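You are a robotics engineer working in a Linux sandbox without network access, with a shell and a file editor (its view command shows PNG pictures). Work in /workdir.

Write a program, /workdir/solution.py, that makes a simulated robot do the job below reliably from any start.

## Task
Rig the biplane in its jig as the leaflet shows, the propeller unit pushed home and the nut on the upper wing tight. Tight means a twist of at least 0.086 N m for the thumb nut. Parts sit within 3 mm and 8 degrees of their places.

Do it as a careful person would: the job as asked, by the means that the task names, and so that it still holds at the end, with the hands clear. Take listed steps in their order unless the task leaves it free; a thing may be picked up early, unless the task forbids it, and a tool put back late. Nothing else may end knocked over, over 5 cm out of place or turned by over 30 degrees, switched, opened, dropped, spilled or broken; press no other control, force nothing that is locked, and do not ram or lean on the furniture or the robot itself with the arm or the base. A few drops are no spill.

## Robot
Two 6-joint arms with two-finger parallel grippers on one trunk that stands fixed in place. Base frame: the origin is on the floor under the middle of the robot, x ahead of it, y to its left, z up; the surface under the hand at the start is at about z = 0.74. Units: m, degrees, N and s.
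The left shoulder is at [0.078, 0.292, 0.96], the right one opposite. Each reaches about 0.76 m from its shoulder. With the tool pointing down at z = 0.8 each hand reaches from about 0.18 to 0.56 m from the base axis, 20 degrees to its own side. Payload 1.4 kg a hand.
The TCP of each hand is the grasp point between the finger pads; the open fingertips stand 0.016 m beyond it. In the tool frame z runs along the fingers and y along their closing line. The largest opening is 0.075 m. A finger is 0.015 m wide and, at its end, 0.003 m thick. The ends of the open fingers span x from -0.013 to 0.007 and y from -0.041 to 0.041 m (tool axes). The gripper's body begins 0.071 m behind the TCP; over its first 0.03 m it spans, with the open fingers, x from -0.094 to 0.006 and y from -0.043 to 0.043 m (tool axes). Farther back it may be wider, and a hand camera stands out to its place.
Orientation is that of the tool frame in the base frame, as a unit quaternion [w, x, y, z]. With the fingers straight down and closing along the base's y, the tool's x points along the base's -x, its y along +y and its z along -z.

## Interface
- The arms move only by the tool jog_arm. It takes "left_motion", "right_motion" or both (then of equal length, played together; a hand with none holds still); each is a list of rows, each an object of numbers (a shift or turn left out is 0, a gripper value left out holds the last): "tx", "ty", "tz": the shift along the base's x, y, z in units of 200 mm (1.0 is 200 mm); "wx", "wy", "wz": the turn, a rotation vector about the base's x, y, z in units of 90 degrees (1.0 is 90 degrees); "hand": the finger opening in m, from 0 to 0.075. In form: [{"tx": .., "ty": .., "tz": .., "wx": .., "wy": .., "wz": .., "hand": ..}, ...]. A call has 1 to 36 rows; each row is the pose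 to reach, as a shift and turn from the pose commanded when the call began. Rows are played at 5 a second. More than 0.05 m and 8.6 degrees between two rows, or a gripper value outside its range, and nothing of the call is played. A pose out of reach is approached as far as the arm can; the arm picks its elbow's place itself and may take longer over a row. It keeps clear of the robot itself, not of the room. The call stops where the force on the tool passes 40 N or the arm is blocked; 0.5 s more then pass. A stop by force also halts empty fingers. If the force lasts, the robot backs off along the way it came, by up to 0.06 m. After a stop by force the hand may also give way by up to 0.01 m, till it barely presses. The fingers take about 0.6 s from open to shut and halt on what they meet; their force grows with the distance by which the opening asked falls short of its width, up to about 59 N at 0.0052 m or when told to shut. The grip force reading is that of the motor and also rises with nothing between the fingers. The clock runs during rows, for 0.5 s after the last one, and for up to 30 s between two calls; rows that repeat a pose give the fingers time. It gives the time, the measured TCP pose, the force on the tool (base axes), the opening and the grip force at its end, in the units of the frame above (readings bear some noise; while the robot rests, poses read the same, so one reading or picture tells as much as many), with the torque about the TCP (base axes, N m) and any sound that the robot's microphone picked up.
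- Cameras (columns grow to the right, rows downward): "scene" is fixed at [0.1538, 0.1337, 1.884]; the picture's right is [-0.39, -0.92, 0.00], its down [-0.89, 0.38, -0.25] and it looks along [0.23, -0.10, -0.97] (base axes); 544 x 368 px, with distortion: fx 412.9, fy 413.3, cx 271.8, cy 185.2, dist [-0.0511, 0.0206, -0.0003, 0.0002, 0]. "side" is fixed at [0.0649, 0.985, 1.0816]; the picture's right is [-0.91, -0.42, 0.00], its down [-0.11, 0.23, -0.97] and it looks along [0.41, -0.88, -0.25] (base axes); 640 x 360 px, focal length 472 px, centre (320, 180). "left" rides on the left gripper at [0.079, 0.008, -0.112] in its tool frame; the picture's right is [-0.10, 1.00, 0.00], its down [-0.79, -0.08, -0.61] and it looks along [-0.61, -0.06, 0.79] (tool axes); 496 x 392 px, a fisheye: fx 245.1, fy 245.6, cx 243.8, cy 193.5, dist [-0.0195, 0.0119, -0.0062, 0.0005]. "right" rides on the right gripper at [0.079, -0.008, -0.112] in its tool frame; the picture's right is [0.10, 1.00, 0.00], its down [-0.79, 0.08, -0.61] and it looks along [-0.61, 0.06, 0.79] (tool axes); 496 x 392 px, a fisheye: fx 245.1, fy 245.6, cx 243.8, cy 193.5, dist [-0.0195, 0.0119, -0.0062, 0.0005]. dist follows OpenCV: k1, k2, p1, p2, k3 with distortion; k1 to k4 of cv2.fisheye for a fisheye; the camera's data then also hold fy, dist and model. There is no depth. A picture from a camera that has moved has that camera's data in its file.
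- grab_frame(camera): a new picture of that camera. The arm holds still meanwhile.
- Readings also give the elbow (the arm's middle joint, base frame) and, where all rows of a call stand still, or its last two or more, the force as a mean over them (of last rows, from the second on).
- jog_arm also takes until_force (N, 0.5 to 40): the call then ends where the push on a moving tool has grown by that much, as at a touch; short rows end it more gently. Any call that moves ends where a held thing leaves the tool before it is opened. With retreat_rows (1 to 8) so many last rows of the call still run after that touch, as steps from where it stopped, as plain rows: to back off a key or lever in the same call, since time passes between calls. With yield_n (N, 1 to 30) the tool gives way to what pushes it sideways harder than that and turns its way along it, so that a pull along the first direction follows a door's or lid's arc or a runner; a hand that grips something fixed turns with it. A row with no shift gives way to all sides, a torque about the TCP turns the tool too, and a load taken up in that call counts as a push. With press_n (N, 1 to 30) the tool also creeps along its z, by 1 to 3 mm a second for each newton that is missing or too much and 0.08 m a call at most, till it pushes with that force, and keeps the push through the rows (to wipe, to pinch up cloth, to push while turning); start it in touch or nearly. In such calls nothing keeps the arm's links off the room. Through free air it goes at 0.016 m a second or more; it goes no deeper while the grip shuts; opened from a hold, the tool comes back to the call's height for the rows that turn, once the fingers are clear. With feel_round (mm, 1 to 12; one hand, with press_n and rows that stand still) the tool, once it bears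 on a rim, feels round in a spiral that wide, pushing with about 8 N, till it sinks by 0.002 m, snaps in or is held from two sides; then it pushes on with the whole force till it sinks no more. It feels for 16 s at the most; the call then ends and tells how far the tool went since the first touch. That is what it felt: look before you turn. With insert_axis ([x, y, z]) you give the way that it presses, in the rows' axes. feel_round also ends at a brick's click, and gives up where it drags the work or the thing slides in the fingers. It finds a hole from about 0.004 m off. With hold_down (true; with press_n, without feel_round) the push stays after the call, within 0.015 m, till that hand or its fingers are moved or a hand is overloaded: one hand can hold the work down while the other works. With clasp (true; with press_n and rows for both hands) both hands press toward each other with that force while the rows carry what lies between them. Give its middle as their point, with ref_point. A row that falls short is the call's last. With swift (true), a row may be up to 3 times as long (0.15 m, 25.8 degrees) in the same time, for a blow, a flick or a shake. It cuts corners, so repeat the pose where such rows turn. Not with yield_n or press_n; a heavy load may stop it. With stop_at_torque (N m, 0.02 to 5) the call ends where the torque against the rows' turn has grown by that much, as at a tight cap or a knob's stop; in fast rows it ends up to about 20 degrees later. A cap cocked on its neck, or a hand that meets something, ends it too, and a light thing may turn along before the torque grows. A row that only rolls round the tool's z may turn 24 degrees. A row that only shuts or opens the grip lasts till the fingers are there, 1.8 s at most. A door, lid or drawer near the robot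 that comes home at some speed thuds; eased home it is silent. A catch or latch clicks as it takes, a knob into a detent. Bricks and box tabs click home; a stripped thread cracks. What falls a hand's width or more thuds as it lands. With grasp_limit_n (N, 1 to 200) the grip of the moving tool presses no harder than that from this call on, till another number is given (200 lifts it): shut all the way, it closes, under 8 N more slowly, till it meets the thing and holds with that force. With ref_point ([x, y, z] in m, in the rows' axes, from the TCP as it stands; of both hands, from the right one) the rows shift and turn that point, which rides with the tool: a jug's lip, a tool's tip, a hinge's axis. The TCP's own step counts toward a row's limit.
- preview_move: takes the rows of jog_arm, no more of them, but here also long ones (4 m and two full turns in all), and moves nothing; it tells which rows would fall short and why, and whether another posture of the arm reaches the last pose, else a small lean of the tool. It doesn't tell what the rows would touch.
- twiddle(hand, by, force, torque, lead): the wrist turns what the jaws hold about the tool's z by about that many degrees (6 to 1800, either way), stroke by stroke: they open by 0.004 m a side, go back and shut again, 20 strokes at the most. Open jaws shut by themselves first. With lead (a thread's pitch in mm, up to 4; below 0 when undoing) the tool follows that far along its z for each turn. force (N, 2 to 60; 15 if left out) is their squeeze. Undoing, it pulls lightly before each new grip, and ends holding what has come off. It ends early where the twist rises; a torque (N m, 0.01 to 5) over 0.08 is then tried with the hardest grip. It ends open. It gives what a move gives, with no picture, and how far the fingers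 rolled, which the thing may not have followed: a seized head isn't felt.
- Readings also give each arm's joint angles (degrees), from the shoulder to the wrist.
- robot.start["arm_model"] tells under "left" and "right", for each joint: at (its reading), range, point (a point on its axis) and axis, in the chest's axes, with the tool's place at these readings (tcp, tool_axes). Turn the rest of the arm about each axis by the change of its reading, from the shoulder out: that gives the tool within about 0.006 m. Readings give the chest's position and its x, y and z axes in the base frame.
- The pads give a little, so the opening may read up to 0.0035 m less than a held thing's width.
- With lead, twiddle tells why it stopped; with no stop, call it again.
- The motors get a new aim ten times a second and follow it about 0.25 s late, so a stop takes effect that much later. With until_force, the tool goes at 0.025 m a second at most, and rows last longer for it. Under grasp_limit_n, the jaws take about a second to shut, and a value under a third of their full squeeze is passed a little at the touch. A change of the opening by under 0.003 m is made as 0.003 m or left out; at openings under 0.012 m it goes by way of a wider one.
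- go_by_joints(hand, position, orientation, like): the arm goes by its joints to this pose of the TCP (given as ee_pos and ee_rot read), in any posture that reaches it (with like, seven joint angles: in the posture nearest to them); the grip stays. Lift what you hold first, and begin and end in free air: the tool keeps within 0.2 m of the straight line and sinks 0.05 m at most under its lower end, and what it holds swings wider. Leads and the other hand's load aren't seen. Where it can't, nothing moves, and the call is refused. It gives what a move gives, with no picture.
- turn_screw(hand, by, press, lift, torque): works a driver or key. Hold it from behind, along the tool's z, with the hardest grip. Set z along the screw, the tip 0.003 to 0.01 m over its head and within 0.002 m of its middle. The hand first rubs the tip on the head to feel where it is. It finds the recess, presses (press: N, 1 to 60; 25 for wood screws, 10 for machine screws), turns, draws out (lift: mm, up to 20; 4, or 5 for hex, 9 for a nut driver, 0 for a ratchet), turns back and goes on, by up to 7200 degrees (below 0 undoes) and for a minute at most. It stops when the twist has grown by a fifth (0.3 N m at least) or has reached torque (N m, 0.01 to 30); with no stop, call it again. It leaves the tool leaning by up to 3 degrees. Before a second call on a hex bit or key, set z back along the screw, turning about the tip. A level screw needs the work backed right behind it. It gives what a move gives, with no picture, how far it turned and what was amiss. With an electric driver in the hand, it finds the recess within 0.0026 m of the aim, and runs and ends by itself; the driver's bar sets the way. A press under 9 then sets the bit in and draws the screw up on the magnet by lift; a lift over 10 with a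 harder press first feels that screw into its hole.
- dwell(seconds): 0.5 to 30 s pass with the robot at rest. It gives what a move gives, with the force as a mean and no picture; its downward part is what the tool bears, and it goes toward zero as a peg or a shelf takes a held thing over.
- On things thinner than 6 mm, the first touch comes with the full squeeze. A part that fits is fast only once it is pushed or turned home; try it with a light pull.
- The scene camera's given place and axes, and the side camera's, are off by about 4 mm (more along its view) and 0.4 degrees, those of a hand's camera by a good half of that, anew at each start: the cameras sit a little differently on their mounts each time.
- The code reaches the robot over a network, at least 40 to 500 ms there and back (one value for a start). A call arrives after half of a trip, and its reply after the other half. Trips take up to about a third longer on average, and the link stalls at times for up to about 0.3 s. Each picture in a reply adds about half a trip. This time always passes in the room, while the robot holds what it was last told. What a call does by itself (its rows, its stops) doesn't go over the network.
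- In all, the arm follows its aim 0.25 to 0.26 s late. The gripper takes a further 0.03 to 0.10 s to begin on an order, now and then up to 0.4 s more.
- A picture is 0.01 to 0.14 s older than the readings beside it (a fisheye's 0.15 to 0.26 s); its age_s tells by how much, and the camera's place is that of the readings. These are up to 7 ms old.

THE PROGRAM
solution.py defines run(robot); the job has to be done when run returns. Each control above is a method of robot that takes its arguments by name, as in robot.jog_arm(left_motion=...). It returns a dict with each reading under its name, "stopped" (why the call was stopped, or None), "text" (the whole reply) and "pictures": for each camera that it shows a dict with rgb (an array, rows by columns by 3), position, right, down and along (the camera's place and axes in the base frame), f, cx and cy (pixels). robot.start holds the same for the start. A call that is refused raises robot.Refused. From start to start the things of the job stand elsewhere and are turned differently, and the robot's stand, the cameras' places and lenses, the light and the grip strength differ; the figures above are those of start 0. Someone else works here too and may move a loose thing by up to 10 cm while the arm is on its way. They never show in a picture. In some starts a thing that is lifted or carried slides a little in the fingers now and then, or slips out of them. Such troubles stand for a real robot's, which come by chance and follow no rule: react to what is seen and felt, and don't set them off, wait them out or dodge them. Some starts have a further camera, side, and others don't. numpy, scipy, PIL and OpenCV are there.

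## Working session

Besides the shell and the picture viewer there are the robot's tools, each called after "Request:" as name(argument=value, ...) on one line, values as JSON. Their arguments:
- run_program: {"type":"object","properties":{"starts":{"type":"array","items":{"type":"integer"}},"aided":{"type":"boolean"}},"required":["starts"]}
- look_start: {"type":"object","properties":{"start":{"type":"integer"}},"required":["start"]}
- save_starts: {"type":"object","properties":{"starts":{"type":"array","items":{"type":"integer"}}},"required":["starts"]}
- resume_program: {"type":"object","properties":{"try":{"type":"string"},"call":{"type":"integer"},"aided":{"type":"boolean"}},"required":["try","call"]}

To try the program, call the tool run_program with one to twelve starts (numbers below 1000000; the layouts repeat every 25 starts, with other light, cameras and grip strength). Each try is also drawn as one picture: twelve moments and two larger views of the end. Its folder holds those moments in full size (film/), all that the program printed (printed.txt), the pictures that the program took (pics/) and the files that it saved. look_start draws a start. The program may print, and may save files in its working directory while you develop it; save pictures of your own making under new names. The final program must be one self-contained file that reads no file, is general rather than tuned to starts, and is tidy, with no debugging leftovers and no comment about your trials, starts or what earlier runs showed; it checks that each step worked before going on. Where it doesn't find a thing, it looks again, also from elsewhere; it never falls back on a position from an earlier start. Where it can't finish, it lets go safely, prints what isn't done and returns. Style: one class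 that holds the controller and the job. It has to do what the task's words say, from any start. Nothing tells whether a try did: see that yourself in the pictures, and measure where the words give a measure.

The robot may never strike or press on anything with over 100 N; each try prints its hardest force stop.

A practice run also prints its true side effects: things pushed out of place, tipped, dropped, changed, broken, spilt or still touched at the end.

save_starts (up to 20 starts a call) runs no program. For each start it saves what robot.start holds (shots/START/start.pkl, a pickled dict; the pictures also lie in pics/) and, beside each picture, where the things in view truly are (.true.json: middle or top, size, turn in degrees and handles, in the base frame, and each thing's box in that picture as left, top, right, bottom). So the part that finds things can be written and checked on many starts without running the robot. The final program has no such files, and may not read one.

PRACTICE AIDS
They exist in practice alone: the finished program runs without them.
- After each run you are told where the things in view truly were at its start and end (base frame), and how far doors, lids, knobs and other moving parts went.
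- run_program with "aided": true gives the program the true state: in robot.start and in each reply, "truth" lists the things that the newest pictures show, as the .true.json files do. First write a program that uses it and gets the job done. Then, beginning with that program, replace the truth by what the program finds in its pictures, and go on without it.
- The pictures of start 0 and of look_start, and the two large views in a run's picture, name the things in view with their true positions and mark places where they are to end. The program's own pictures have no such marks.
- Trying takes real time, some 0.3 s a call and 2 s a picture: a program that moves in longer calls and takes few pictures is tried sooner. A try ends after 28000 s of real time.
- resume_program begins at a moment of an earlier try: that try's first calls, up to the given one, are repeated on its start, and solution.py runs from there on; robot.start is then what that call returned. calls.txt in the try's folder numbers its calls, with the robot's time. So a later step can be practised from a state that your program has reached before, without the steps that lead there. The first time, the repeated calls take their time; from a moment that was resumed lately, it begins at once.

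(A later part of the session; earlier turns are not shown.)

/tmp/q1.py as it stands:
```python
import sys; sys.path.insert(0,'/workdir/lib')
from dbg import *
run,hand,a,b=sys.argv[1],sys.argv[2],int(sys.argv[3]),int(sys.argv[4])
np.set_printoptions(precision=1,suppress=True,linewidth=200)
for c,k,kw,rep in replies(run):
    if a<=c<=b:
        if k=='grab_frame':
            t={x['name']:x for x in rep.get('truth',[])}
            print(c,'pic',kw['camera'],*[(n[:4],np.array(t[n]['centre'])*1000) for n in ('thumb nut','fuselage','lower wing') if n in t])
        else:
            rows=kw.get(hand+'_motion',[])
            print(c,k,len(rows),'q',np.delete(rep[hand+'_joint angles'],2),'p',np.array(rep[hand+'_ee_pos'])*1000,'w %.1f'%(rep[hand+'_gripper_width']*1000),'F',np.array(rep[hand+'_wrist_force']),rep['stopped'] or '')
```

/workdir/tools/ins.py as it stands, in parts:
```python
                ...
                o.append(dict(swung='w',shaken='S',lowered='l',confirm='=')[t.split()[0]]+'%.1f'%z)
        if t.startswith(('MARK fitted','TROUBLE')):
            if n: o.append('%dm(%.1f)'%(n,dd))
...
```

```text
truly, at the start (base frame, m): lower wing middle [0.395, 0.32, 0.76], turned -90.0 degrees; upper wing middle [0.477, 0.32, 0.757], turned -90.0 degrees; tailplane middle [0.557, 0.32, 0.756], turned -90.0 degrees; fuselage middle [0.422, -0.041, 0.778], turned 164.0 degrees; wing strut middle [0.537, -0.314, 0.775], turned -90.0 degrees; wing strut middle [0.537, -0.35, 0.775], turned -90.0 degrees; wing pylon middle [0.585, -0.436, 0.751], turned 86.0 degrees; tail fin middle [0.542, -0.386, 0.77], turned -90.0 degrees; propeller unit middle [0.412, -0.351, 0.771], turned -86.0 degrees; thumb nut middle [0.75, -0.238, 0.746], turned -54.0 degrees; mailing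 box lid flap middle [0.3, -0.531, 0.741], turned to 0.0 degrees (shut 90.0, open 0.0); mailing box left lid wing middle [0.191, -0.62, 0.741], turned to 0.0 degrees (shut 90.0, open 0.0); mailing box lid middle [0.3, -0.623, 0.741], turned to 0.0 degrees (shut 90.0, open 0.0); mailing box right lid wing middle [0.409, -0.62, 0.741], turned to 0.0 degrees (shut 90.0, open 0.0); mailing box left back ear middle [0.181, -0.72, 0.741], turned to 0.0 degrees (shut 90.0, open 0.0); mailing box back wall middle [0.3, -0.72, 0.741], turned to -0.0 degrees (shut 90.0, open 0.0)
truly, at the end (base frame, m): lower wing middle [0.491, 0.0, 0.786], turned -123.0 degrees; upper wing middle [0.477, 0.32, 0.757], turned -90.0 degrees; tailplane middle [0.604, -0.073, 0.786], turned -127.0 degrees; fuselage middle [0.541, -0.025, 0.792], turned -138.0 degrees; wing strut middle [0.546, 0.084, 0.789], turned -122.0 degrees; wing strut middle [0.621, -0.2, 0.741], turned 69.0 degrees; wing pylon middle [0.495, -0.027, 0.807], turned -137.0 degrees; tail fin middle [0.604, -0.087, 0.792], turned -133.0 degrees; propeller unit middle [0.447, 0.026, 0.806], turned -129.0 degrees; thumb nut middle [0.75, -0.238, 0.746], turned -54.0 degrees; mailing box lid flap middle [0.3, -0.531, 0.741], turned to 0.0 degrees (shut 90.0, open 0.0); mailing box left lid wing middle [0.191, -0.62, 0.741], turned to 0.0 degrees (shut 90.0, open 0.0); mailing box lid middle [0.3, -0.623, 0.741], turned to 0.0 degrees (shut 90.0, open 0.0); mailing box right lid wing middle [0.409, -0.62, 0.741], turned to 0.0 degrees (shut 90.0, open 0.0); mailing box left back ear middle [0.181, -0.72, 0.741], turned to 0.0 degrees (shut 90.0, open 0.0)
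truly, parts that move: mailing box lid flap turns from 90 (shut) to 0 (open) degrees: 0 at the start, 0 to 0 on the way, 0 at the end; mailing box left lid wing turns from 90 (shut) to 0 (open) degrees: 0 at the start, 0 to 0 on the way, 0 at the end; mailing box lid turns from 90 (shut) to 0 (open) degrees: 0 at the start, 0 to 0 on the way, 0 at the end; mailing box right lid wing turns from 90 (shut) to 0 (open) degrees: 0 at the start, 0 to 0 on the way, 0 at the end; mailing box left back ear turns from 90 (shut) to 0 (open) degrees: 0 at the start, 0 to 0 on the way, 0 at the end; mailing box back wall turns from 90 (shut) to 0 (open) degrees: -0 at the start, -0 to -0 on the way, -0 at the end; mailing box right back ear turns from 90 (shut) to 0 (open) degrees: 0 at the start, 0 to 0 on the way, 0 at the end; ceiling lamp rocker turns from -7 (shut) to 7 (open) degrees: 7 at the start, 7 to 7 on the way, 7 at the end
Not done: lower wing not fitted, fuselage not fitted, tailplane not fitted, fin not fitted, propeller not fitted, pylon not fitted, left strut not fitted, right strut not fitted, upper wing not fitted, nut not fitted, nut not tight, the lower wing wasn't found

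start 622: the program ran to its end; ended at 2319 s after 1079 calls; force stops 0; side effects: none; picture: runs/048_start622/film.png
truly, at the start (base frame, m): lower wing middle [0.395, 0.27, 0.76], turned -90.0 degrees; upper wing middle [0.477, 0.27, 0.757], turned -90.0 degrees; tailplane middle [0.557, 0.27, 0.756], turned -90.0 degrees; fuselage middle [0.597, -0.167, 0.775], turned -180.0 degrees; wing strut middle [0.537, -0.364, 0.775], turned -90.0 degrees; wing strut middle [0.537, -0.4, 0.775], turned -90.0 degrees; wing pylon middle [0.345, -0.263, 0.751], turned -144.0 degrees; tail fin middle [0.542, -0.436, 0.77], turned -90.0 degrees; propeller unit middle [0.411, -0.4, 0.771], turned -90.0 degrees; thumb nut middle [0.749, -0.375, 0.746], turned -15.0 degrees; mailing box lid flap middle [0.3, -0.581, 0.741], turned to 0.0 degrees (shut 90.0, open 0.0); mailing box left lid wing middle [0.191, -0.67, 0.741], turned to 0.0 degrees (shut 90.0, open 0.0); mailing box lid middle [0.3, -0.673, 0.741], turned to 0.0 degrees (shut 90.0, open 0.0); mailing box right lid wing middle [0.409, -0.67, 0.741], turned to 0.0 degrees (shut 90.0, open 0.0); mailing box left back ear middle [0.181, -0.77, 0.741], turned to 0.0 degrees (shut 90.0, open 0.0); mailing box back wall middle [0.3, -0.77, 0.741], turned to -0.0 degrees (shut 90.0, open 0.0)
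truly, at the end (base frame, m): lower wing middle [0.465, -0.034, 0.79], turned -90.0 degrees; upper wing middle [0.461, -0.035, 0.841], turned -90.0 degrees; tailplane middle [0.58, -0.035, 0.814], turned -91.0 degrees; fuselage middle [0.503, -0.035, 0.802], turned -90.0 degrees; wing strut middle [0.463, 0.061, 0.815], turned -90.0 degrees; wing strut middle [0.463, -0.13, 0.815], turned -90.0 degrees; wing pylon middle [0.461, -0.035, 0.828], turned -92.0 degrees; tail fin middle [0.585, -0.035, 0.829], turned -90.0 degrees; propeller unit middle [0.396, -0.034, 0.8], turned -91.0 degrees; thumb nut middle [0.451, -0.035, 0.849], turned 15.0 degrees; mailing box lid flap middle [0.3, -0.581, 0.741], turned to 0.0 degrees (shut 90.0, open 0.0); mailing box left lid wing middle [0.191, -0.67, 0.741], turned to 0.0 degrees (shut 90.0, open 0.0); mailing box lid middle [0.3, -0.673, 0.741], turned to 0.0 degrees (shut 90.0, open 0.0)
truly, parts that move: mailing box lid flap turns from 90 (shut) to 0 (open) degrees: 0 at the start, 0 to 0 on the way, 0 at the end; mailing box left lid wing turns from 90 (shut) to 0 (open) degrees: 0 at the start, 0 to 0 on the way, 0 at the end; mailing box lid turns from 90 (shut) to 0 (open) degrees: 0 at the start, 0 to 0 on the way, 0 at the end; mailing box right lid wing turns from 90 (shut) to 0 (open) degrees: 0 at the start, 0 to 0 on the way, 0 at the end; mailing box left back ear turns from 90 (shut) to 0 (open) degrees: 0 at the start, 0 to 0 on the way, 0 at the end; mailing box back wall turns from 90 (shut) to 0 (open) degrees: -0 at the start, -0 to -0 on the way, -0 at the end; pendant lamp rocker turns from -7 (shut) to 7 (open) degrees: 7 at the start, 7 to 7 on the way, 7 at the end; ceiling lamp rocker turns from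 -7 (shut) to 7 (open) degrees: 7 at the start, 7 to 7 on the way, 7 at the end
```

```bash
cd /workdir; for s in 607 614 615 617 623 609 604 616 611 602 613 622; do echo "== $s"; grep -E "MARK (fitted|stock|tight|end)|TROUBLE|STOP|DISPLACED" runs/048_start$s/log.txt | sed -E 's/ clock.*//; s/MARK fitted //; s/ gaps.*//' | tr '\n' ';' | cut -c1-1500; echo; done
```

```text
== 607
[25] MARK stock;[129] lower wing;[181] fuselage;[228] STOP jog_arm out of reach;[229] TROUBLE there is no way to the seat of the tailplane;[313] tailplane;[428] fin;[533] propeller;[583] pylon;[689] left strut;[766] right strut;[827] upper wing;[883] TROUBLE there is no way to the seat of the nut;[1144] TROUBLE the nut didn't go in;[1383] TROUBLE the nut didn't go in;[1631] TROUBLE the nut didn't go in;[1701] TROUBLE there is no way to the seat of the nut;[1787] TROUBLE there is no way to the seat of the nut;[1864] nut;[2037] MARK tight;[2047] MARK end;

== 614
[26] MARK stock;[263] TROUBLE the lower wing didn't go in;[442] TROUBLE the lower wing didn't go in;[676] TROUBLE the lower wing didn't go in;[891] TROUBLE the lower wing didn't go in;[1087] TROUBLE the lower wing didn't go in;[1087] TROUBLE there is no way to the seat of the lower wing;[1327] TROUBLE the lower wing didn't go in;[1497] TROUBLE the lower wing didn't go in;[1510] MARK end;

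== 615
[27] MARK stock;[94] lower wing;[154] fuselage;[260] tailplane;[322] fin;[383] propeller;[437] pylon;[502] left strut;[580] right strut;[645] upper wing;[693] nut;[848] MARK tight;[877] MARK end;

== 617
[25] MARK stock;[111] lower wing;[157] fuselage;[227] tailplane;[298] fin;[364] propeller;[426] pylon;[489] left strut;[570] right strut;[636] upper wing;[698] nut;[878] MARK tight;[890] MARK end;

== 623
[27] MARK stock;[113] lower wing;[175] fuselage;[269] tailplane;[362] fin;[426] propeller;[473] pylon;[549] left strut;[567] STOP jog_arm stopped in row 2 (right hand): the force on the tool passed its limit at 40 N (the readings are from after the stop); the commanded pose is now the measured one;[624] right strut;[680] upper wing;[775] TROUBLE the nut couldn't be gripped;[894] TROUBLE the nut couldn't be gripped;[976] nut;[1167] MARK tight;[1177] MARK end;

== 609
[25] MARK stock;[113] lower wing;[174] fuselage;[280] tailplane;[349] fin;[437] propeller;[502] pylon;[571] left strut;[654] TROUBLE the right strut didn't go in;[671]     DISPLACED left strut;[681]     DISPLACED pylon;[691]     DISPLACED propeller;[694]     DISPLACED fuselage;[699]     DISPLACED lower wing;[771] TROUBLE the lower wing wasn't found;[884] TROUBLE the lower wing wasn't found;[894]     DISPLACED fin;[901]     DISPLACED tailplane;[940] TROUBLE the lower wing wasn't found;[970] STOP jog_arm out of reach;[1040] TROUBLE the fuselage wasn't found;[1094] TROUBLE the lower wing wasn't found;[1163] TROUBLE the lower wing wasn't found;[1245] TROUBLE the lower wing wasn't found;[1313] TROUBLE the lower wing wasn't found;[1324] MARK end;

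== 604
[25] MARK stock;[144] lower wing;[208] fuselage;[263] tailplane;[332] fin;[401] propeller;[452] pylon;[546] left strut;[614] right strut;[665] upper wing;[723] nut;[892] MARK tight;[901] MARK end;

== 616
[26] MARK stock;[96] lower wing;[143] fuselage;[244] tailplane;[334] fin;[402] propeller;[455] pylon;[518] left strut;[580] right strut;[635] upper wing;[692] nut;[864] STOP jog_arm stopped in row 29 (right hand): the held thing left the tool; the commanded pose is now the measured one;[867] TROUBLE the fingers lost the nut;[876]     DISPLACED propeller;[943] propeller;[981] MARK tight;[989] MARK end;

== 611
[29] MARK stock;[114] lower wing;[162] fuselage;[222] tailplane;[286] fin;[384] propeller;[437] pylon;[495] left strut;[558] right strut;[618] upper wing;[636] TROUBLE there is no way to the seat of the nut;[719] nut;[916] MARK tight;[925] MARK end;

== 602
[30] MARK stock;[122] lower wing;[172] fuselage;[288] tailplane;[344] fin;[407] propeller;[459] pylon;[521] left strut;[638] right strut;[692] upper wing;[741] nut;[900] MARK tight;[927] MARK end;

== 613
[28] MARK stock;[156] lower wing;[214] fuselage;[321] tailplane;[385] fin;[523] propeller;[604] pylon;[671] left strut;[769] TROUBLE the right strut didn't go in;[786]     DISPLACED pylon;[793]     DISPLACED propeller;[802]     DISPLACED fuselage;[812]     DISPLACED lower wing;[893] TROUBLE the lower wing wasn't found;[906]     DISPLACED left strut;[910]     DISPLACED fin;[920]     DISPLACED tailplane;[998] TROUBLE the lower wing wasn't found;[1061] TROUBLE the lower wing wasn't found;[1280] TROUBLE the fin wasn't found;[1328] TROUBLE the lower wing wasn't found;[1384] TROUBLE the lower wing wasn't found;[1442] TROUBLE the lower wing wasn't found;[1486] TROUBLE the lower wing wasn't found;[1496] MARK end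;

== 622
[25] MARK stock;[100] lower wing;[153] fuselage;[245] tailplane;[318] fin;[381] propeller;[428] pylon;[481] left strut;[556] right strut;[610] upper wing;[640] TROUBLE the nut can't be made out in the hand;[775] TROUBLE the nut didn't go in;[835] TROUBLE the nut didn't go in;[911] nut;[1069] MARK tight;[1079] MARK end;
```

```bash
cd /workdir; awk -F'[][]' '$2>=571 && $2<=658' runs/048_start609/log.txt | grep -v nudge | cut -c1-175
```

```text
[571] look left q 0.60 jig 110/0.67 LW 82/0.55 tai 16/0.31 fin 16/0.62 UW 41/0.69 fus 96/0.49 pro 30/0.49 pyl 15/0.86 LS 44/0.48
[571]     confirm left strut gaps [-0.09  0.26 -0.27 -0.09  0.   -0.4 ] rot [-0.03  0.53 -1.07] doubt 1.13
[571] MARK fitted left strut clock 1123.8 cpu 216 01:42:35
[576] look right q 0.74 jig 44/0.67 tai 13/0.60 fin 4/0.79 RS 46/0.63 fus 4/0.45 nut 26/0.38
[576] inspect right strut True [  71.66 -365.23    4.31   -0.01   -0.01   -0.14] doubt 0.4
[576] plan right strut right seat 0.1 lean 16 16 at [-0.2   0.   47.33] 0.4s
[579] look right q 0.76 jig 32/0.62 tai 10/0.51 RS 26/0.70 fus 3/0.50 nut 20/0.40
[581] settle right True [-0.54  0.09 -1.14  0.16  0.23  0.17] in 2
[582] look right q 0.78 jig 25/0.66 tai 7/0.54 RS 26/0.69 nut 19/0.38
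[583] settle right True [ 0.5   0.78 -0.13  0.1   0.17  0.16] in 1
[584] refit nut 0.35 -> 0.48 [-1.17 -0.2   1.31 -3.14  1.28  0.02]
[584] look right q 0.77 jig 19/0.61 RS 29/0.66 nut 14/0.48
[587] look right q 0.81 jig 28/0.66 tai 7/0.61 RS 14/0.58 nut 18/0.56
[587] take right strut True width 2.5 force 29.1 off plan [ 0.46  0.36 -0.28  0.17 -0.31 -0.15]
[589] look right q 0.67 jig 111/0.67 LW 139/0.59 tai 26/0.68 fin 11/0.79 LS 19/0.67 UW 19/0.72 fus 135/0.56 pro 73/0.65 pyl 28/0.64 RS 13/0.15 nut 26/0.65
[593] look right q 0.67 jig 111/0.65 LW 139/0.58 tai 25/0.69 fin 11/0.82 LS 19/0.63 UW 16/0.68 fus 135/0.59 pro 74/0.59 pyl 28/0.63 nut 27/0.66 RS 12/0.18
[594] look left q 0.64 jig 107/0.61 LW 95/0.55 tai 25/0.56 LS 29/0.44 UW 17/0.61 fus 87/0.47 pro 62/0.60 pyl 22/0.81 nut 12/0.63 RS 18/0.68
[594] guard 487 0.018 [0.95 0.97 0.97] [1.31 1.7  1.61]
[597] look left q 0.66 jig 55/0.65 LW 120/0.62 LS 54/0.43 UW 22/0.68 fus 139/0.66 pro 64/0.59 pyl 43/0.79 nut 24/0.53 RS 15/0.83
[600] settle left True [ 0.29  1.62 -1.77  0.84  0.07  0.05] in 3
[601] look left q 0.66 jig 62/0.67 LW 115/0.59 LS 63/0.48 UW 20/0.66 fus 146/0.64 pro 56/0.63 pyl 44/0.75 nut 18/0.58 RS 13/0.72
[607] settle left False [ 1.04 -1.72  1.4   0.18  0.08 -0.12] in 6
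[607] guarding at [14.18 58.54  4.  ] way [-0.07 -0.39 -0.92] [-1.04  1.72 -1.4  -0.18 -0.08  0.12]
[607] MARK ready right strut clock 1210.1 cpu 227 01:44:31
[608] look right q 0.68 jig 111/0.68 LW 139/0.61 tai 28/0.56 fin 11/0.73 LS 20/0.64 UW 19/0.75 fus 131/0.60 pro 75/0.64 pyl 26/0.78 nut 25/0.61 RS 13/0.26
[609] look left q 0.65 jig 67/0.62 LW 119/0.60 LS 56/0.46 UW 29/0.61 fus 144/0.64 pro 53/0.63 pyl 44/0.72 nut 8/0.55 RS 10/0.77
[609]     miss 3.55 gaps [ 0.16  1.37 21.97  0.16  1.64 21.8 ] rot [-0.51  0.69  1.1 ] doubt 0.69
[610]   swing lead 2.23 [ 0.05  0.68 -0.1   0.11 -0.05 -0.02] sunk 4.70
[612] look right q 0.68 jig 110/0.67 LW 138/0.60 tai 30/0.63 fin 9/0.76 LS 18/0.66 UW 18/0.73 fus 135/0.60 pro 74/0.66 pyl 25/0.79 nut 26/0.58 RS 12/0.20
[613] look left q 0.65 jig 66/0.66 LW 118/0.60 LS 57/0.43 UW 28/0.65 fus 145/0.65 pro 54/0.64 pyl 43/0.76 nut 9/0.63 RS 7/0.74
[613]     miss 3.66 gaps [-1.4   0.72 17.52 -1.41  1.02 17.2 ] rot [-0.76  1.3   1.21] doubt 0.69
[615] look right q 0.68 jig 114/0.66 LW 138/0.59 tai 32/0.63 fin 12/0.75 LS 19/0.63 UW 17/0.74 fus 135/0.60 pro 80/0.65 pyl 25/0.80 nut 26/0.66 RS 12/0.17
[616] look left q 0.66 jig 66/0.63 LW 119/0.60 LS 58/0.46 UW 28/0.63 fus 144/0.66 pro 54/0.62 pyl 44/0.76 nut 9/0.69 RS 9/0.69
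[616]     miss 0.55 gaps [ 2.02  0.99 17.88  2.02  1.13 17.72] rot [-0.79  0.66  0.56] doubt 0.69
[618] look right q 0.68 jig 115/0.67 LW 137/0.58 tai 32/0.59 fin 12/0.82 LS 19/0.61 UW 15/0.76 fus 132/0.60 pro 79/0.69 pyl 25/0.82 nut 26/0.61 RS 11/0.21
[619] look left q 0.65 jig 65/0.63 LW 119/0.60 LS 58/0.47 UW 28/0.64 fus 144/0.64 pro 54/0.62 pyl 44/0.75 nut 8/0.71 RS 8/0.62
[619]     miss 0.39 gaps [ 2.3   1.01 17.91  2.3   1.01 17.75] rot [-0.75  0.62  0.02] doubt 0.68
[620]   swing lead 2.24 [ 0.07  0.71 -0.09  0.09 -0.11 -0.01] sunk 5.02
[621]   swing lead 2.54 [-0.    0.83 -0.05  0.12 -0.07 -0.03] sunk 6.10
[622]   swing lead 2.84 [ 0.06  0.81  0.02  0.1  -0.08 -0.01] sunk 6.32
[623]   swing lead 3.14 [ 0.1   1.22 -0.07  0.1  -0.12 -0.03] sunk 8.93
[624]   swing lead 3.44 [ 0.02  1.24 -0.08  0.08 -0.11 -0.01] sunk 9.08
[625]   swing lead 3.74 [ 0.11  1.8  -0.09 -0.18 -0.17  0.02] sunk 13.17
[627] look right q 0.69 jig 112/0.68 LW 140/0.59 tai 27/0.61 fin 7/0.86 LS 20/0.64 UW 15/0.79 fus 145/0.60 pro 81/0.69 pyl 28/0.80 nut 28/0.59 RS 9/0.17
[628] look left q 0.65 jig 66/0.65 LW 119/0.56 LS 56/0.51 UW 26/0.65 fus 143/0.64 pro 53/0.64 pyl 45/0.74 nut 8/0.71 RS 4/0.63
[628]     swung gaps [-0.73 -0.64  4.98 -0.74 -0.56  4.48] rot [-1.45  2.01  0.33] doubt 0.68
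[628] MARK entered right strut clock 1230.3 cpu 232 01:45:20
[630] refit right strut 0.28 -> 0.60 [-4.37  4.86 -2.63  6.07  2.84 -2.08]
[630] look right q 0.69 jig 106/0.68 LW 131/0.61 tai 27/0.66 fin 7/0.83 LS 19/0.65 UW 14/0.77 fus 150/0.59 pro 87/0.70 pyl 28/0.80 nut 27/0.59 RS 13/0.60
[631] look left q 0.65 jig 66/0.65 LW 115/0.57 LS 55/0.50 UW 26/0.65 fus 143/0.61 pro 53/0.63 pyl 45/0.73 nut 8/0.71 RS 4/0.41
[631]     lowered gaps [-4.91  4.47 -2.27 -4.93  4.08 -3.  ] rot [ 5.96  2.9  -1.78] doubt 4.05
[634] look right q 0.67 jig 107/0.66 LW 135/0.50 tai 27/0.67 fin 6/0.84 LS 20/0.58 UW 13/0.77 fus 151/0.58 pro 87/0.69 pyl 28/0.84 nut 26/0.64 RS 13/0.44
[635] look left q 0.63 jig 66/0.61 LW 117/0.58 LS 56/0.39 UW 26/0.66 fus 142/0.61 pro 53/0.60 pyl 43/0.76 nut 8/0.64 RS 4/0.47
[635]     shaken gaps [-4.66  4.41 -2.81 -4.69  4.   -3.59] rot [ 5.63  3.1  -1.85] doubt 3.86
[637] refit lower wing 0.35 -> 0.57 [ 0.24 -0.04  0.2  -0.36 -0.5   0.86]
[637] look right q 0.61 jig 108/0.64 LW 137/0.57 tai 25/0.52 fin 3/0.74 LS 20/0.43 UW 12/0.73 fus 150/0.56 pro 91/0.64 pyl 32/0.78 nut 28/0.55 RS 15/0.52
[638] look left q 0.63 jig 66/0.59 LW 115/0.61 LS 58/0.49 UW 26/0.64 fus 140/0.64 pro 52/0.49 pyl 45/0.72 nut 8/0.68
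[638]     lowered gaps [-4.25  3.7  -2.76 -4.26  3.43 -3.17] rot [ 1.91  1.67 -1.12] doubt 3.76
[641] look right q 0.64 jig 103/0.68 LW 139/0.51 tai 26/0.51 fin 4/0.56 LS 21/0.58 UW 10/0.79 fus 150/0.50 pro 93/0.69 pyl 31/0.74 nut 27/0.60 RS 14/0.52
[642] look left q 0.64 jig 65/0.61 LW 113/0.60 LS 59/0.43 UW 26/0.64 fus 142/0.64 pro 53/0.64 pyl 45/0.73 nut 9/0.69
[642]     shaken gaps [-3.7   3.9  -3.77 -3.72  3.48 -4.12] rot [ 1.97  1.41 -1.74] doubt 3.60
[644] look right q 0.65 jig 102/0.71 LW 137/0.46 tai 26/0.63 fin 3/0.76 LS 19/0.60 UW 10/0.75 fus 147/0.55 pro 91/0.70 pyl 31/0.80 nut 28/0.53 RS 15/0.45
[645] look left q 0.64 jig 66/0.63 LW 115/0.57 LS 59/0.46 UW 26/0.66 fus 141/0.64 pro 53/0.66 pyl 45/0.72 nut 9/0.69
[645]     lowered gaps [-3.75  3.65 -2.21 -3.76  3.26 -2.51] rot [ 1.41  1.19 -1.61] doubt 3.52
[648] look right q 0.66 jig 102/0.68 LW 138/0.55 tai 25/0.54 fin 3/0.57 LS 20/0.60 UW 9/0.75 fus 149/0.53 pro 92/0.71 pyl 31/0.79 nut 27/0.60 RS 14/0.53
[649] look left q 0.65 jig 65/0.61 LW 113/0.61 LS 61/0.44 UW 26/0.64 fus 143/0.63 pro 53/0.66 pyl 44/0.74 nut 9/0.74
[649]     shaken gaps [-3.7   3.81 -3.7  -3.72  3.34 -4.04] rot [ 1.75  1.36 -1.94] doubt 3.41
[651] look right q 0.66 jig 106/0.69 LW 135/0.58 tai 25/0.56 fin 3/0.78 LS 21/0.64 UW 9/0.74 fus 151/0.54 pro 92/0.69 pyl 31/0.76 nut 26/0.55 RS 16/0.49
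[652] look left q 0.65 jig 65/0.64 LW 115/0.61 LS 61/0.46 UW 26/0.62 fus 142/0.61 pro 52/0.63 pyl 45/0.73 nut 9/0.72
[652]     lowered gaps [-3.45  3.67 -3.31 -3.45  3.21 -3.5 ] rot [ 1.46  0.74 -1.91] doubt 3.32
[654] TROUBLE the right strut didn't go in
[654] MARK trouble clock 1277.7 cpu 239 01:47:08
```

```bash
cd /workdir; awk -F'[][]' '$2>=671 && $2<=772' runs/048_start613/log.txt | grep -v nudge | cut -c1-175
```

```text
[671] look left q 0.58 jig 101/0.60 LW 76/0.50 tai 15/0.29 fin 15/0.73 UW 26/0.57 fus 99/0.52 pro 26/0.55 pyl 10/0.86 LS 34/0.55
[671]     confirm left strut gaps [-0.08  0.2  -0.28 -0.08  0.14 -0.19] rot [ 0.26 -0.36 -0.23] doubt 1.19
[671] MARK fitted left strut clock 1263.4 cpu 232 01:46:21
[677] look right q 0.79 RS 34/0.65 nut 14/0.52
[677] inspect right strut True [  71.78 -365.32    4.3    -0.18    0.05    0.  ] doubt 0.3
[677] plan right strut right seat 0.2 lean 7 8 at [ 0.33  0.   51.3 ] 0.5s
[681] look right q 0.78 jig 33/0.51 tai 4/0.47 RS 23/0.72
[685] settle right True [ 0.17  0.01 -1.29  0.89 -0.14 -0.13] in 4
[686] look right q 0.77 jig 30/0.48 RS 26/0.75
[689] settle right True [-0.67 -0.04 -0.45  0.18 -0.02 -0.17] in 3
[690] look right q 0.77 jig 26/0.49 RS 27/0.69
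[693] look right q 0.78 jig 34/0.51 tai 4/0.49 RS 12/0.67
[693] take right strut True width 2.7 force 31.1 off plan [-1.17 -0.17 -0.54  0.27 -0.85 -0.15]
[695] look right q 0.69 jig 95/0.61 LW 113/0.58 tai 22/0.59 fin 8/0.74 LS 21/0.55 UW 15/0.66 fus 142/0.63 pro 81/0.69 pyl 32/0.78 nut 8/0.86 RS 11/0.17
[698] look right q 0.70 jig 94/0.64 LW 104/0.58 tai 22/0.54 fin 8/0.72 fus 141/0.66 pro 81/0.65 pyl 32/0.77 nut 8/0.86 RS 10/0.20
[699] look left q 0.58 jig 121/0.62 LW 116/0.56 tai 32/0.65 fin 12/0.71 LS 11/0.34 UW 70/0.61 fus 91/0.38 pro 110/0.46 pyl 27/0.81 nut 10/0.59 RS 27/0.72
[699] guard 387 0.018 [0.85 0.86 0.86] [1.57 1.93 1.25]
[702] look left q 0.59 jig 97/0.66 LW 117/0.53 tai 25/0.51 LS 35/0.35 UW 66/0.64 fus 143/0.50 pro 102/0.59 pyl 52/0.79 nut 14/0.42 RS 23/0.72
[703] settle left True [-1.62  1.   -1.42  0.3   0.33  0.1 ] in 1
[704] look left q 0.59 jig 99/0.69 LW 115/0.53 tai 21/0.64 LS 38/0.28 UW 64/0.61 fus 146/0.50 pro 99/0.64 pyl 52/0.76 nut 15/0.41 RS 22/0.74
[709] settle left True [ 0.41 -0.74 -0.66 -0.87  0.45 -0.06] in 5
[709] guarding at [-3.75 41.12  4.  ] way [-0.1  -0.19 -0.98] [-0.41  0.74  0.66  0.87 -0.45  0.06]
[709] MARK ready right strut clock 1346.9 cpu 243 01:48:02
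[710] look right q 0.70 jig 95/0.65 LW 103/0.57 tai 22/0.55 fin 8/0.79 LS 8/0.47 UW 14/0.67 fus 139/0.63 pro 82/0.71 pyl 30/0.82 nut 8/0.87 RS 10/0.39
[711] look left q 0.60 jig 101/0.66 LW 116/0.53 tai 22/0.62 LS 30/0.29 UW 58/0.67 fus 150/0.49 pro 100/0.64 pyl 55/0.79 nut 15/0.49 RS 22/0.77
[711]     miss 6.66 gaps [-2.42 -1.05 22.72 -2.42 -0.92 22.65] rot [-1.    0.28  0.57] doubt 0.52
[712]   swing lead 2.29 [ 0.07  0.1   0.27  0.07  0.02 -0.11] sunk 1.87
[713]   swing lead 2.59 [ 0.08  1.05  0.17  0.14 -0.01 -0.04] sunk 8.79
[715] look right q 0.68 jig 91/0.64 LW 109/0.53 tai 17/0.50 fin 5/0.76 LS 8/0.50 UW 15/0.70 fus 142/0.62 pro 82/0.71 pyl 30/0.79 RS 8/0.26
[716] look left q 0.60 jig 101/0.66 LW 114/0.53 tai 22/0.60 LS 31/0.31 UW 58/0.65 fus 147/0.51 pro 99/0.64 pyl 55/0.78 nut 15/0.51 RS 20/0.57
[716]     miss 7.88 gaps [-5.8  -2.89 14.99 -5.81 -2.76 14.68] rot [-1.62  1.27  0.52] doubt 0.51
[718] look right q 0.69 jig 97/0.66 LW 121/0.54 tai 23/0.53 fin 7/0.81 LS 9/0.51 UW 12/0.69 fus 141/0.63 pro 83/0.72 pyl 29/0.81 RS 10/0.40
[719] look left q 0.60 jig 101/0.66 LW 109/0.55 tai 22/0.61 LS 31/0.30 UW 58/0.65 fus 148/0.50 pro 100/0.62 pyl 55/0.79 nut 15/0.49 RS 26/0.54
[719]     miss 0.91 gaps [ 0.33  0.59 14.57  0.33  0.4  14.57] rot [-1.14  0.03 -0.78] doubt 0.49
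[721] refit right strut 0.30 -> 0.50 [ 0.24  2.16 -1.31  3.91 -0.88 -0.6 ]
[721] look right q 0.68 jig 97/0.65 LW 122/0.54 tai 23/0.50 fin 7/0.78 LS 8/0.52 UW 12/0.68 fus 142/0.63 pro 83/0.71 pyl 30/0.81 RS 10/0.50
[722] look left q 0.60 jig 101/0.65 LW 106/0.54 tai 22/0.63 LS 31/0.31 UW 58/0.65 fus 148/0.51 pro 99/0.64 pyl 55/0.79 nut 15/0.48 RS 32/0.45
[722]     miss 1.53 gaps [ 0.96  1.75 13.36  0.89  0.37 13.55] rot [ 1.12 -0.82 -5.66] doubt 0.96
[724] look right q 0.69 jig 96/0.63 LW 113/0.55 tai 14/0.52 LS 8/0.48 UW 16/0.72 fus 138/0.62 pro 80/0.70 pyl 30/0.81 nut 17/0.65 RS 12/0.42
[725] look left q 0.60 jig 102/0.67 LW 112/0.54 tai 22/0.67 LS 31/0.30 UW 58/0.65 fus 148/0.49 pro 99/0.64 pyl 55/0.78 nut 16/0.45 RS 27/0.57
[725]     miss 2.29 gaps [ 3.88  1.44 16.07  3.87  1.38 16.26] rot [-0.05 -0.78 -0.21] doubt 0.79
[727] refit right strut 0.29 -> 0.44 [-0.13 -0.15 -0.37  0.05 -0.27  0.24]
[727] look right q 0.70 jig 93/0.65 LW 99/0.56 tai 13/0.54 LS 8/0.51 UW 17/0.71 fus 135/0.62 pro 81/0.71 pyl 30/0.83 nut 14/0.74 RS 12/0.44
[728] look left q 0.60 jig 102/0.66 LW 114/0.53 tai 22/0.58 LS 31/0.32 UW 58/0.65 fus 149/0.50 pro 99/0.64 pyl 55/0.77 nut 16/0.52 RS 23/0.59
[728]     miss 2.08 gaps [ 0.36 -0.74 16.02  0.36 -0.76 16.16] rot [-1.   -0.58 -0.09] doubt 0.73
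[730] look right q 0.70 jig 93/0.66 LW 103/0.58 tai 16/0.54 LS 8/0.51 UW 15/0.68 fus 137/0.62 pro 82/0.72 pyl 31/0.80 nut 12/0.79 RS 21/0.31
[731] look left q 0.60 jig 102/0.66 LW 113/0.53 tai 22/0.60 LS 31/0.29 UW 58/0.65 fus 150/0.50 pro 99/0.65 pyl 55/0.80 nut 16/0.45 RS 26/0.56
[731]     miss 1.46 gaps [ 0.43  0.45 16.2   0.43  0.16 16.33] rot [-1.13 -0.5  -1.18] doubt 0.65
[733] look right q 0.70 jig 96/0.67 LW 109/0.56 tai 17/0.50 LS 8/0.51 UW 15/0.70 fus 137/0.63 pro 82/0.72 pyl 31/0.82 nut 12/0.78 RS 21/0.31
[734] look left q 0.60 jig 102/0.66 LW 111/0.57 tai 22/0.56 LS 31/0.31 UW 58/0.66 fus 153/0.50 pro 98/0.64 pyl 55/0.79 nut 15/0.42 RS 26/0.58
[734]     miss 0.60 gaps [ 2.16  1.14 16.18  2.16  0.94 16.38] rot [-1.06 -0.77 -0.8 ] doubt 0.60
[736] look right q 0.70 jig 94/0.69 LW 106/0.58 tai 16/0.55 LS 8/0.50 UW 16/0.70 fus 137/0.62 pro 82/0.70 pyl 30/0.82 nut 17/0.72 RS 21/0.31
[737] look left q 0.60 jig 101/0.66 LW 111/0.53 tai 22/0.60 LS 31/0.32 UW 58/0.66 fus 153/0.50 pro 98/0.65 pyl 55/0.79 nut 15/0.52 RS 26/0.57
[737]     miss 0.68 gaps [ 2.13  0.51 16.26  2.13  0.48 16.44] rot [-1.19 -0.73 -0.12] doubt 0.57
[739] refit right strut 0.27 -> 0.46 [-1.07  0.57 -0.94  1.03  0.4   1.45]
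[739] look right q 0.69 jig 95/0.66 LW 111/0.55 tai 15/0.55 LS 8/0.48 UW 17/0.70 fus 135/0.63 pro 82/0.72 pyl 30/0.79 nut 15/0.65 RS 21/0.46
[740] refit right strut 0.41 -> 0.56 [ 1.02 -0.45  1.25 -0.7  -0.61 -0.19]
[740] look left q 0.60 jig 100/0.66 LW 111/0.54 tai 22/0.61 LS 31/0.34 UW 58/0.66 fus 153/0.51 pro 98/0.64 pyl 55/0.80 nut 15/0.43 RS 22/0.56
[740]     miss 0.61 gaps [ 1.59  1.22 16.5   1.58  1.55 16.7 ] rot [-0.66 -0.84  1.36] doubt 0.93
[741]   swing lead 2.27 [-0.05  0.64 -0.04  0.1   0.02 -0.05] sunk 4.73
[742]   swing lead 2.57 [-0.02  0.64  0.    0.05  0.01 -0.04] sunk 4.95
[743]   swing lead 2.87 [-0.02  1.15 -0.09  0.14  0.04 -0.03] sunk 8.48
[745] look right q 0.67 jig 95/0.66 LW 118/0.47 tai 11/0.43 LS 9/0.37 UW 15/0.71 fus 139/0.59 pro 82/0.69 pyl 31/0.83 nut 11/0.63 RS 15/0.30
[746] look left q 0.58 jig 99/0.68 LW 107/0.43 tai 23/0.58 LS 32/0.28 UW 57/0.64 fus 155/0.49 pro 98/0.63 pyl 55/0.74 nut 15/0.54 RS 19/0.48
[746]     swung gaps [-1.14 -0.1   9.04 -1.15  0.36  8.87] rot [-1.14  0.7   1.92] doubt 0.81
[746] MARK entered right strut clock 1383.1 cpu 257 01:49:29
[748] look right q 0.64 jig 94/0.61 LW 123/0.39 tai 15/0.40 LS 7/0.26 UW 15/0.66 fus 138/0.60 pro 83/0.68 pyl 29/0.77 nut 4/0.75 RS 11/0.34
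[749] look left q 0.55 jig 96/0.69 LW 109/0.35 tai 23/0.57 LS 31/0.24 UW 55/0.65 fus 157/0.44 pro 98/0.62 pyl 55/0.66 nut 16/0.50 RS 19/0.44
[749]     lowered gaps [-1.17 -0.04  9.04 -1.17  0.11  9.06] rot [-0.63 -0.07  0.62] doubt 0.77
[752] look right q 0.66 jig 91/0.66 LW 126/0.44 tai 15/0.52 LS 7/0.32 UW 14/0.68 fus 145/0.59 pro 81/0.69 pyl 30/0.75 nut 3/0.82 RS 13/0.29
[753] look left q 0.56 jig 96/0.69 LW 107/0.39 tai 23/0.61 LS 31/0.27 UW 53/0.67 fus 154/0.46 pro 94/0.57 pyl 54/0.79 nut 16/0.41 RS 21/0.40
[753]     shaken gaps [ 0.71 -0.26  7.75  0.71 -0.2   7.77] rot [-1.03 -0.09  0.25] doubt 0.78
[755] reseat lower wing 0.44 0.50 [ 0.36 -0.06 -0.55 -0.36 -0.13  3.36]
[755] look right q 0.66 jig 90/0.64 LW 122/0.50 tai 16/0.47 LS 8/0.29 UW 14/0.70 fus 146/0.61 pro 82/0.70 pyl 31/0.76 nut 3/0.80 RS 13/0.31
[756] reseat lower wing 0.55 0.56 [ 0.35  0.25  0.03 -0.14  0.18  3.81]
[756] reseat propeller 0.60 0.65 [-0.71  0.15  0.04 -0.67  0.15 -0.07]
[756] look left q 0.61 jig 94/0.68 LW 109/0.56 tai 22/0.63 LS 30/0.34 UW 50/0.71 fus 146/0.53 pro 96/0.65 pyl 54/0.80 nut 16/0.46 RS 21/0.43
[756]     lowered gaps [ 0.71 -0.42  8.13  0.71 -0.39  8.11] rot [-2.2   0.07  0.12] doubt 0.83
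[759] reseat lower wing 0.53 0.53 [ 0.61  0.03 -0.26 -0.2  -0.04  3.75]
[759] look right q 0.68 jig 87/0.68 LW 129/0.53 tai 16/0.57 LS 8/0.39 UW 13/0.72 fus 143/0.63 pro 86/0.68 pyl 30/0.80 RS 11/0.37
[760] reseat lower wing 0.57 0.57 [ 0.49  0.17  0.01 -0.25  0.09  4.1 ]
[760] look left q 0.63 jig 92/0.72 LW 109/0.57 tai 21/0.60 LS 30/0.30 UW 50/0.72 fus 142/0.56 pro 92/0.67 pyl 54/0.80 nut 16/0.46 RS 18/0.49
[760]     shaken gaps [ 0.66 -0.19  6.3   0.66 -0.27  6.41] rot [-2.33 -0.43 -0.35] doubt 0.84
[763] reseat lower wing 0.54 0.54 [ 0.49 -0.01  0.08 -0.31 -0.1   4.35]
[763] refit right strut 0.28 -> 0.54 [ 0.44  3.42 -0.75  4.71 -1.2  -0.63]
[763] look right q 0.69 jig 85/0.70 LW 129/0.54 tai 16/0.51 LS 9/0.38 UW 12/0.71 fus 144/0.64 pro 87/0.70 pyl 29/0.83 RS 8/0.54
[764] reseat lower wing 0.57 0.57 [ 0.54  0.14  0.09 -0.28  0.05  4.41]
[764] look left q 0.63 jig 90/0.73 LW 101/0.57 tai 20/0.62 LS 29/0.30 UW 50/0.73 fus 144/0.53 pro 90/0.67 pyl 54/0.80 nut 13/0.52 RS 23/0.37
[764]     shaken gaps [1.16 3.12 3.39 1.15 2.79 3.79] rot [ 2.25 -1.64 -1.32] doubt 4.12
[766] reseat lower wing 0.35 0.52 [ 0.4  -0.3   0.76 -0.66 -0.3   0.98]
[766] refit tailplane 0.35 -> 0.65 [ 0.11 -0.11  0.06 -0.06  0.27 -0.27]
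[766] look right q 0.63 jig 88/0.66 LW 138/0.52 tai 11/0.65 LS 7/0.29 UW 9/0.63 fus 146/0.58 pro 85/0.67 pyl 32/0.72 RS 12/0.35
[767] look left q 0.60 jig 99/0.66 LW 98/0.52 LS 33/0.34 UW 58/0.67 fus 156/0.51 pro 91/0.64 pyl 55/0.78 nut 13/0.51 tai 21/0.62 RS 26/0.32
[767]     lowered gaps [1.4  3.   3.33 1.4  2.76 3.51] rot [ 0.62 -0.73 -1.  ] doubt 4.10
[769] TROUBLE the right strut didn't go in
[769] MARK trouble clock 1428.2 cpu 266 01:51:27
```

```bash
cd /workdir; export OMP_NUM_THREADS=1 OPENBLAS_NUM_THREADS=1; cat tools/sn.py; python3 tools/sn.py 048_start609 4 1 '608:right strut:45' '627:right strut:45' '630:right strut:45' '651:right strut:45' '608:right strut:45!' '627:right strut:45!' '630:right strut:45!' '652:right strut:45'; awk -F'[][]' '$2>=654 && $2<=668' runs/048_start609/log.txt | grep -v nudge | cut -c1-175; python3 /tmp/q1.py 048_start609 right 620 660
```

```text
"""sn.py run cols scale call[:name[:half_mm]]... -> v/a.png ; 'all' for every snapshot; suffix ! = no dots"""
import sys; sys.path.insert(0,'/workdir/lib')
from dbg import *
import os; os.path.exists('/workdir/v/a.png') and os.remove('/workdir/v/a.png')
run,cols,scale=sys.argv[1],int(sys.argv[2]),float(sys.argv[3]); items=sys.argv[4:]
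if items==['all']: items=list(map(str,snaps(run)))
ims=[]
for it in items:
    dots=not it.endswith('!'); a=it.rstrip('!').split(':'); r,shot=load(run,a[0])
    if len(a)==1: ims.append(draw(r,shot,scale,text='%s %s'%(a[0],shot.camera),dots=dots))
    else:
        nm=a[1].replace('_',' '); off=np.array(eval(a[3]))*MM if len(a)>3 else None
        p=apply(r.where(nm),off) if off is not None else r.where(nm)[:3,3] if nm.endswith('tool') else r.middle(nm)
        ims.append(around(r,shot,p,float(a[2])*MM if len(a)>2 else .05,int(400*scale),text='%s %s'%(a[0],shot.camera),dots=dots))
cv2.imwrite('/workdir/v/a.png',tile(ims,cols))
[654] TROUBLE the right strut didn't go in
[654] MARK trouble clock 1277.7 cpu 239 01:47:08
[659] look left q 0.29 jig 61/0.52 LW 70/0.07 tai 33/0.08 fin 16/0.18 LS 42/0.17 fus 132/0.03 pro 44/0.07 pyl 28/0.05 nut 12/0.57 RS 7/0.57
[662] look right q 0.21 jig 85/0.54 LW 88/0.16 tai 29/0.17 fin 25/0.37 LS 13/0.13 UW 10/0.19 fus 117/0.05 pro 27/0.08 pyl 29/0.15 RS 19/0.22
[662]     confirm left strut gaps [-0.37  0.48 -0.43 -0.37  0.54 -0.47] rot [0.36 0.19 0.25] doubt 0.23
[665] look left q 0.34 jig 68/0.69 LW 78/0.05 tai 32/0.07 fin 12/0.39 LS 40/0.03 UW 55/0.69 fus 52/0.06 pro 29/0.03 pyl 26/0.10
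[665] search left strut left True [-25.56  -9.7   78.91 -95.91  -0.07  90.21]
[668] reseat left strut 0.09 0.09 [ -15.27  -99.27   33.54  -30.82 -113.18   33.5 ]
[668] look right q 0.20 jig 58/0.55 LW 72/0.08 tai 50/0.08 fin 30/0.33 UW 19/0.31 fus 150/0.06 pro 53/0.11 pyl 43/0.08 LS 66/0.09 RS 13/0.35
[668] search left strut right True [   7.38  -23.08   79.12 -108.87    0.     89.88]
620 jog_arm 4 q [22.1 40.8 79.4 50.7 95.8 23.4] p [ 460.9 -136.6  844. ] w 2.5 F [-2.2 -1.8  1.2] 
621 jog_arm 4 q [22.  40.9 79.4 50.7 95.8 23.4] p [ 460.5 -137.3  843. ] w 2.5 F [-2.7 -0.1  0.4] 
622 jog_arm 4 q [22.1 40.9 79.5 50.7 95.8 23.4] p [ 460.1 -137.   842.8] w 2.5 F [ 0.4 -0.1  1.7] 
623 jog_arm 4 q [22.1 41.3 79.4 50.7 95.8 23.4] p [ 459.7 -136.9  840.3] w 2.5 F [-1.3 -0.3  2. ] 
624 jog_arm 4 q [22.  41.3 79.4 50.7 95.8 23.4] p [ 460.  -137.4  840.1] w 2.5 F [-2.2 -0.6  2.6] 
625 jog_arm 4 q [22.1 41.9 79.4 50.4 95.9 23.4] p [ 459.8 -136.9  836.2] w 2.5 F [-1.7 -0.9  1.7] 
626 jog_arm 1 q [22.  41.8 79.5 50.3 95.8 23.4] p [ 460.1 -137.2  836.2] w 2.5 F [ 2.9  0.1 -1.1] 
627 pic right
628 pic left
629 jog_arm 8 q [21.8 39.7 84.6 45.  95.2 23.4] p [ 458.6 -138.1  830.6] w 2.5 F [ 0.3  0.4 -0.6] 
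630 pic right
631 pic left
632 jog_arm 29 q [21.9 39.8 84.6 45.  95.3 23.2] p [ 458.2 -137.5  829.5] w 2.5 F [ 0.1 -0.2  6.1] 
633 jog_arm 1 q [22.  39.8 84.6 44.9 95.2 23.2] p [ 458.3 -136.7  829.5] w 2.5 F [-1.2  0.   2.5] 
634 pic right
635 pic left
636 jog_arm 10 q [ 24.5  39.6  84.8  44.3 101.1  22.3] p [ 459.2 -134.7  830.9] w 2.5 F [-0.8  0.   0.3] 
637 pic right
638 pic left
639 jog_arm 29 q [ 24.5  39.9  84.6  44.5 100.8  22.9] p [ 458.4 -134.6  829.4] w 2.5 F [-3.9 -2.1  5.1] 
640 jog_arm 1 q [ 24.4  39.9  84.6  44.4 100.8  23. ] p [ 458.8 -134.3  829.6] w 2.5 F [-2.4 -2.1  0.1] 
641 pic right
642 pic left
643 jog_arm 7 q [ 25.   39.8  84.2  45.  101.9  22.6] p [ 459.2 -134.   832.4] w 2.5 F [-1.8 -0.3  0.2] 
644 pic right
645 pic left
646 jog_arm 29 q [ 24.7  40.2  84.   45.1 101.6  22.9] p [ 459.  -134.4  829.8] w 2.5 F [-2.7 -1.   6.9] 
647 jog_arm 1 q [ 24.7  40.2  84.   45.  101.5  23. ] p [ 459.3 -134.   830.1] w 2.5 F [-0.4 -0.7  2.3] 
648 pic right
649 pic left
650 jog_arm 6 q [ 25.1  39.4  85.2  43.8 102.4  22.7] p [ 459.1 -134.5  831. ] w 2.5 F [-2.4 -1.4 -0.1] 
651 pic right
652 pic left
653 jog_arm 9 q [ 25.3  37.7  81.6  48.  102.6  20.9] p [ 464.3 -132.6  858.6] w 2.5 F [2.1 1.2 0.2] 
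654 jog_arm 0 q [ 25.3  37.7  81.6  48.  102.6  20.9] p [ 464.2 -132.6  858.6] w 2.5 F [ 1.7  2.1 -1. ] 
655 jog_arm 0 q [ 25.3  37.7  81.6  48.1 102.6  20.9] p [ 464.2 -132.8  858.8] w 2.5 F [ 0.   1.7 -0.8] 
656 jog_arm 19 q [-24.7 -25.5 120.8  80.   90.3  -0.4] p [ 179.1 -356.   992.5] w 2.5 F [-0.2  1.4  0. ] 
657 jog_arm 0 q [-24.7 -25.5 120.8  80.   90.3  -0.3] p [ 179.1 -356.   992.5] w 2.5 F [-1.5  0.  -0.6] 
658 jog_arm 0 q [-24.7 -25.5 120.8  80.   90.3  -0.3] p [ 179.2 -356.1  992.5] w 2.5 F [-1.8  0.7 -0.2] 
659 pic left
660 jog_arm 0 q [-24.7 -25.5 120.8  80.   90.3  -0.3] p [ 179.3 -356.1  992.5] w 2.5 F [-1.2  0.2  0.1] 
```

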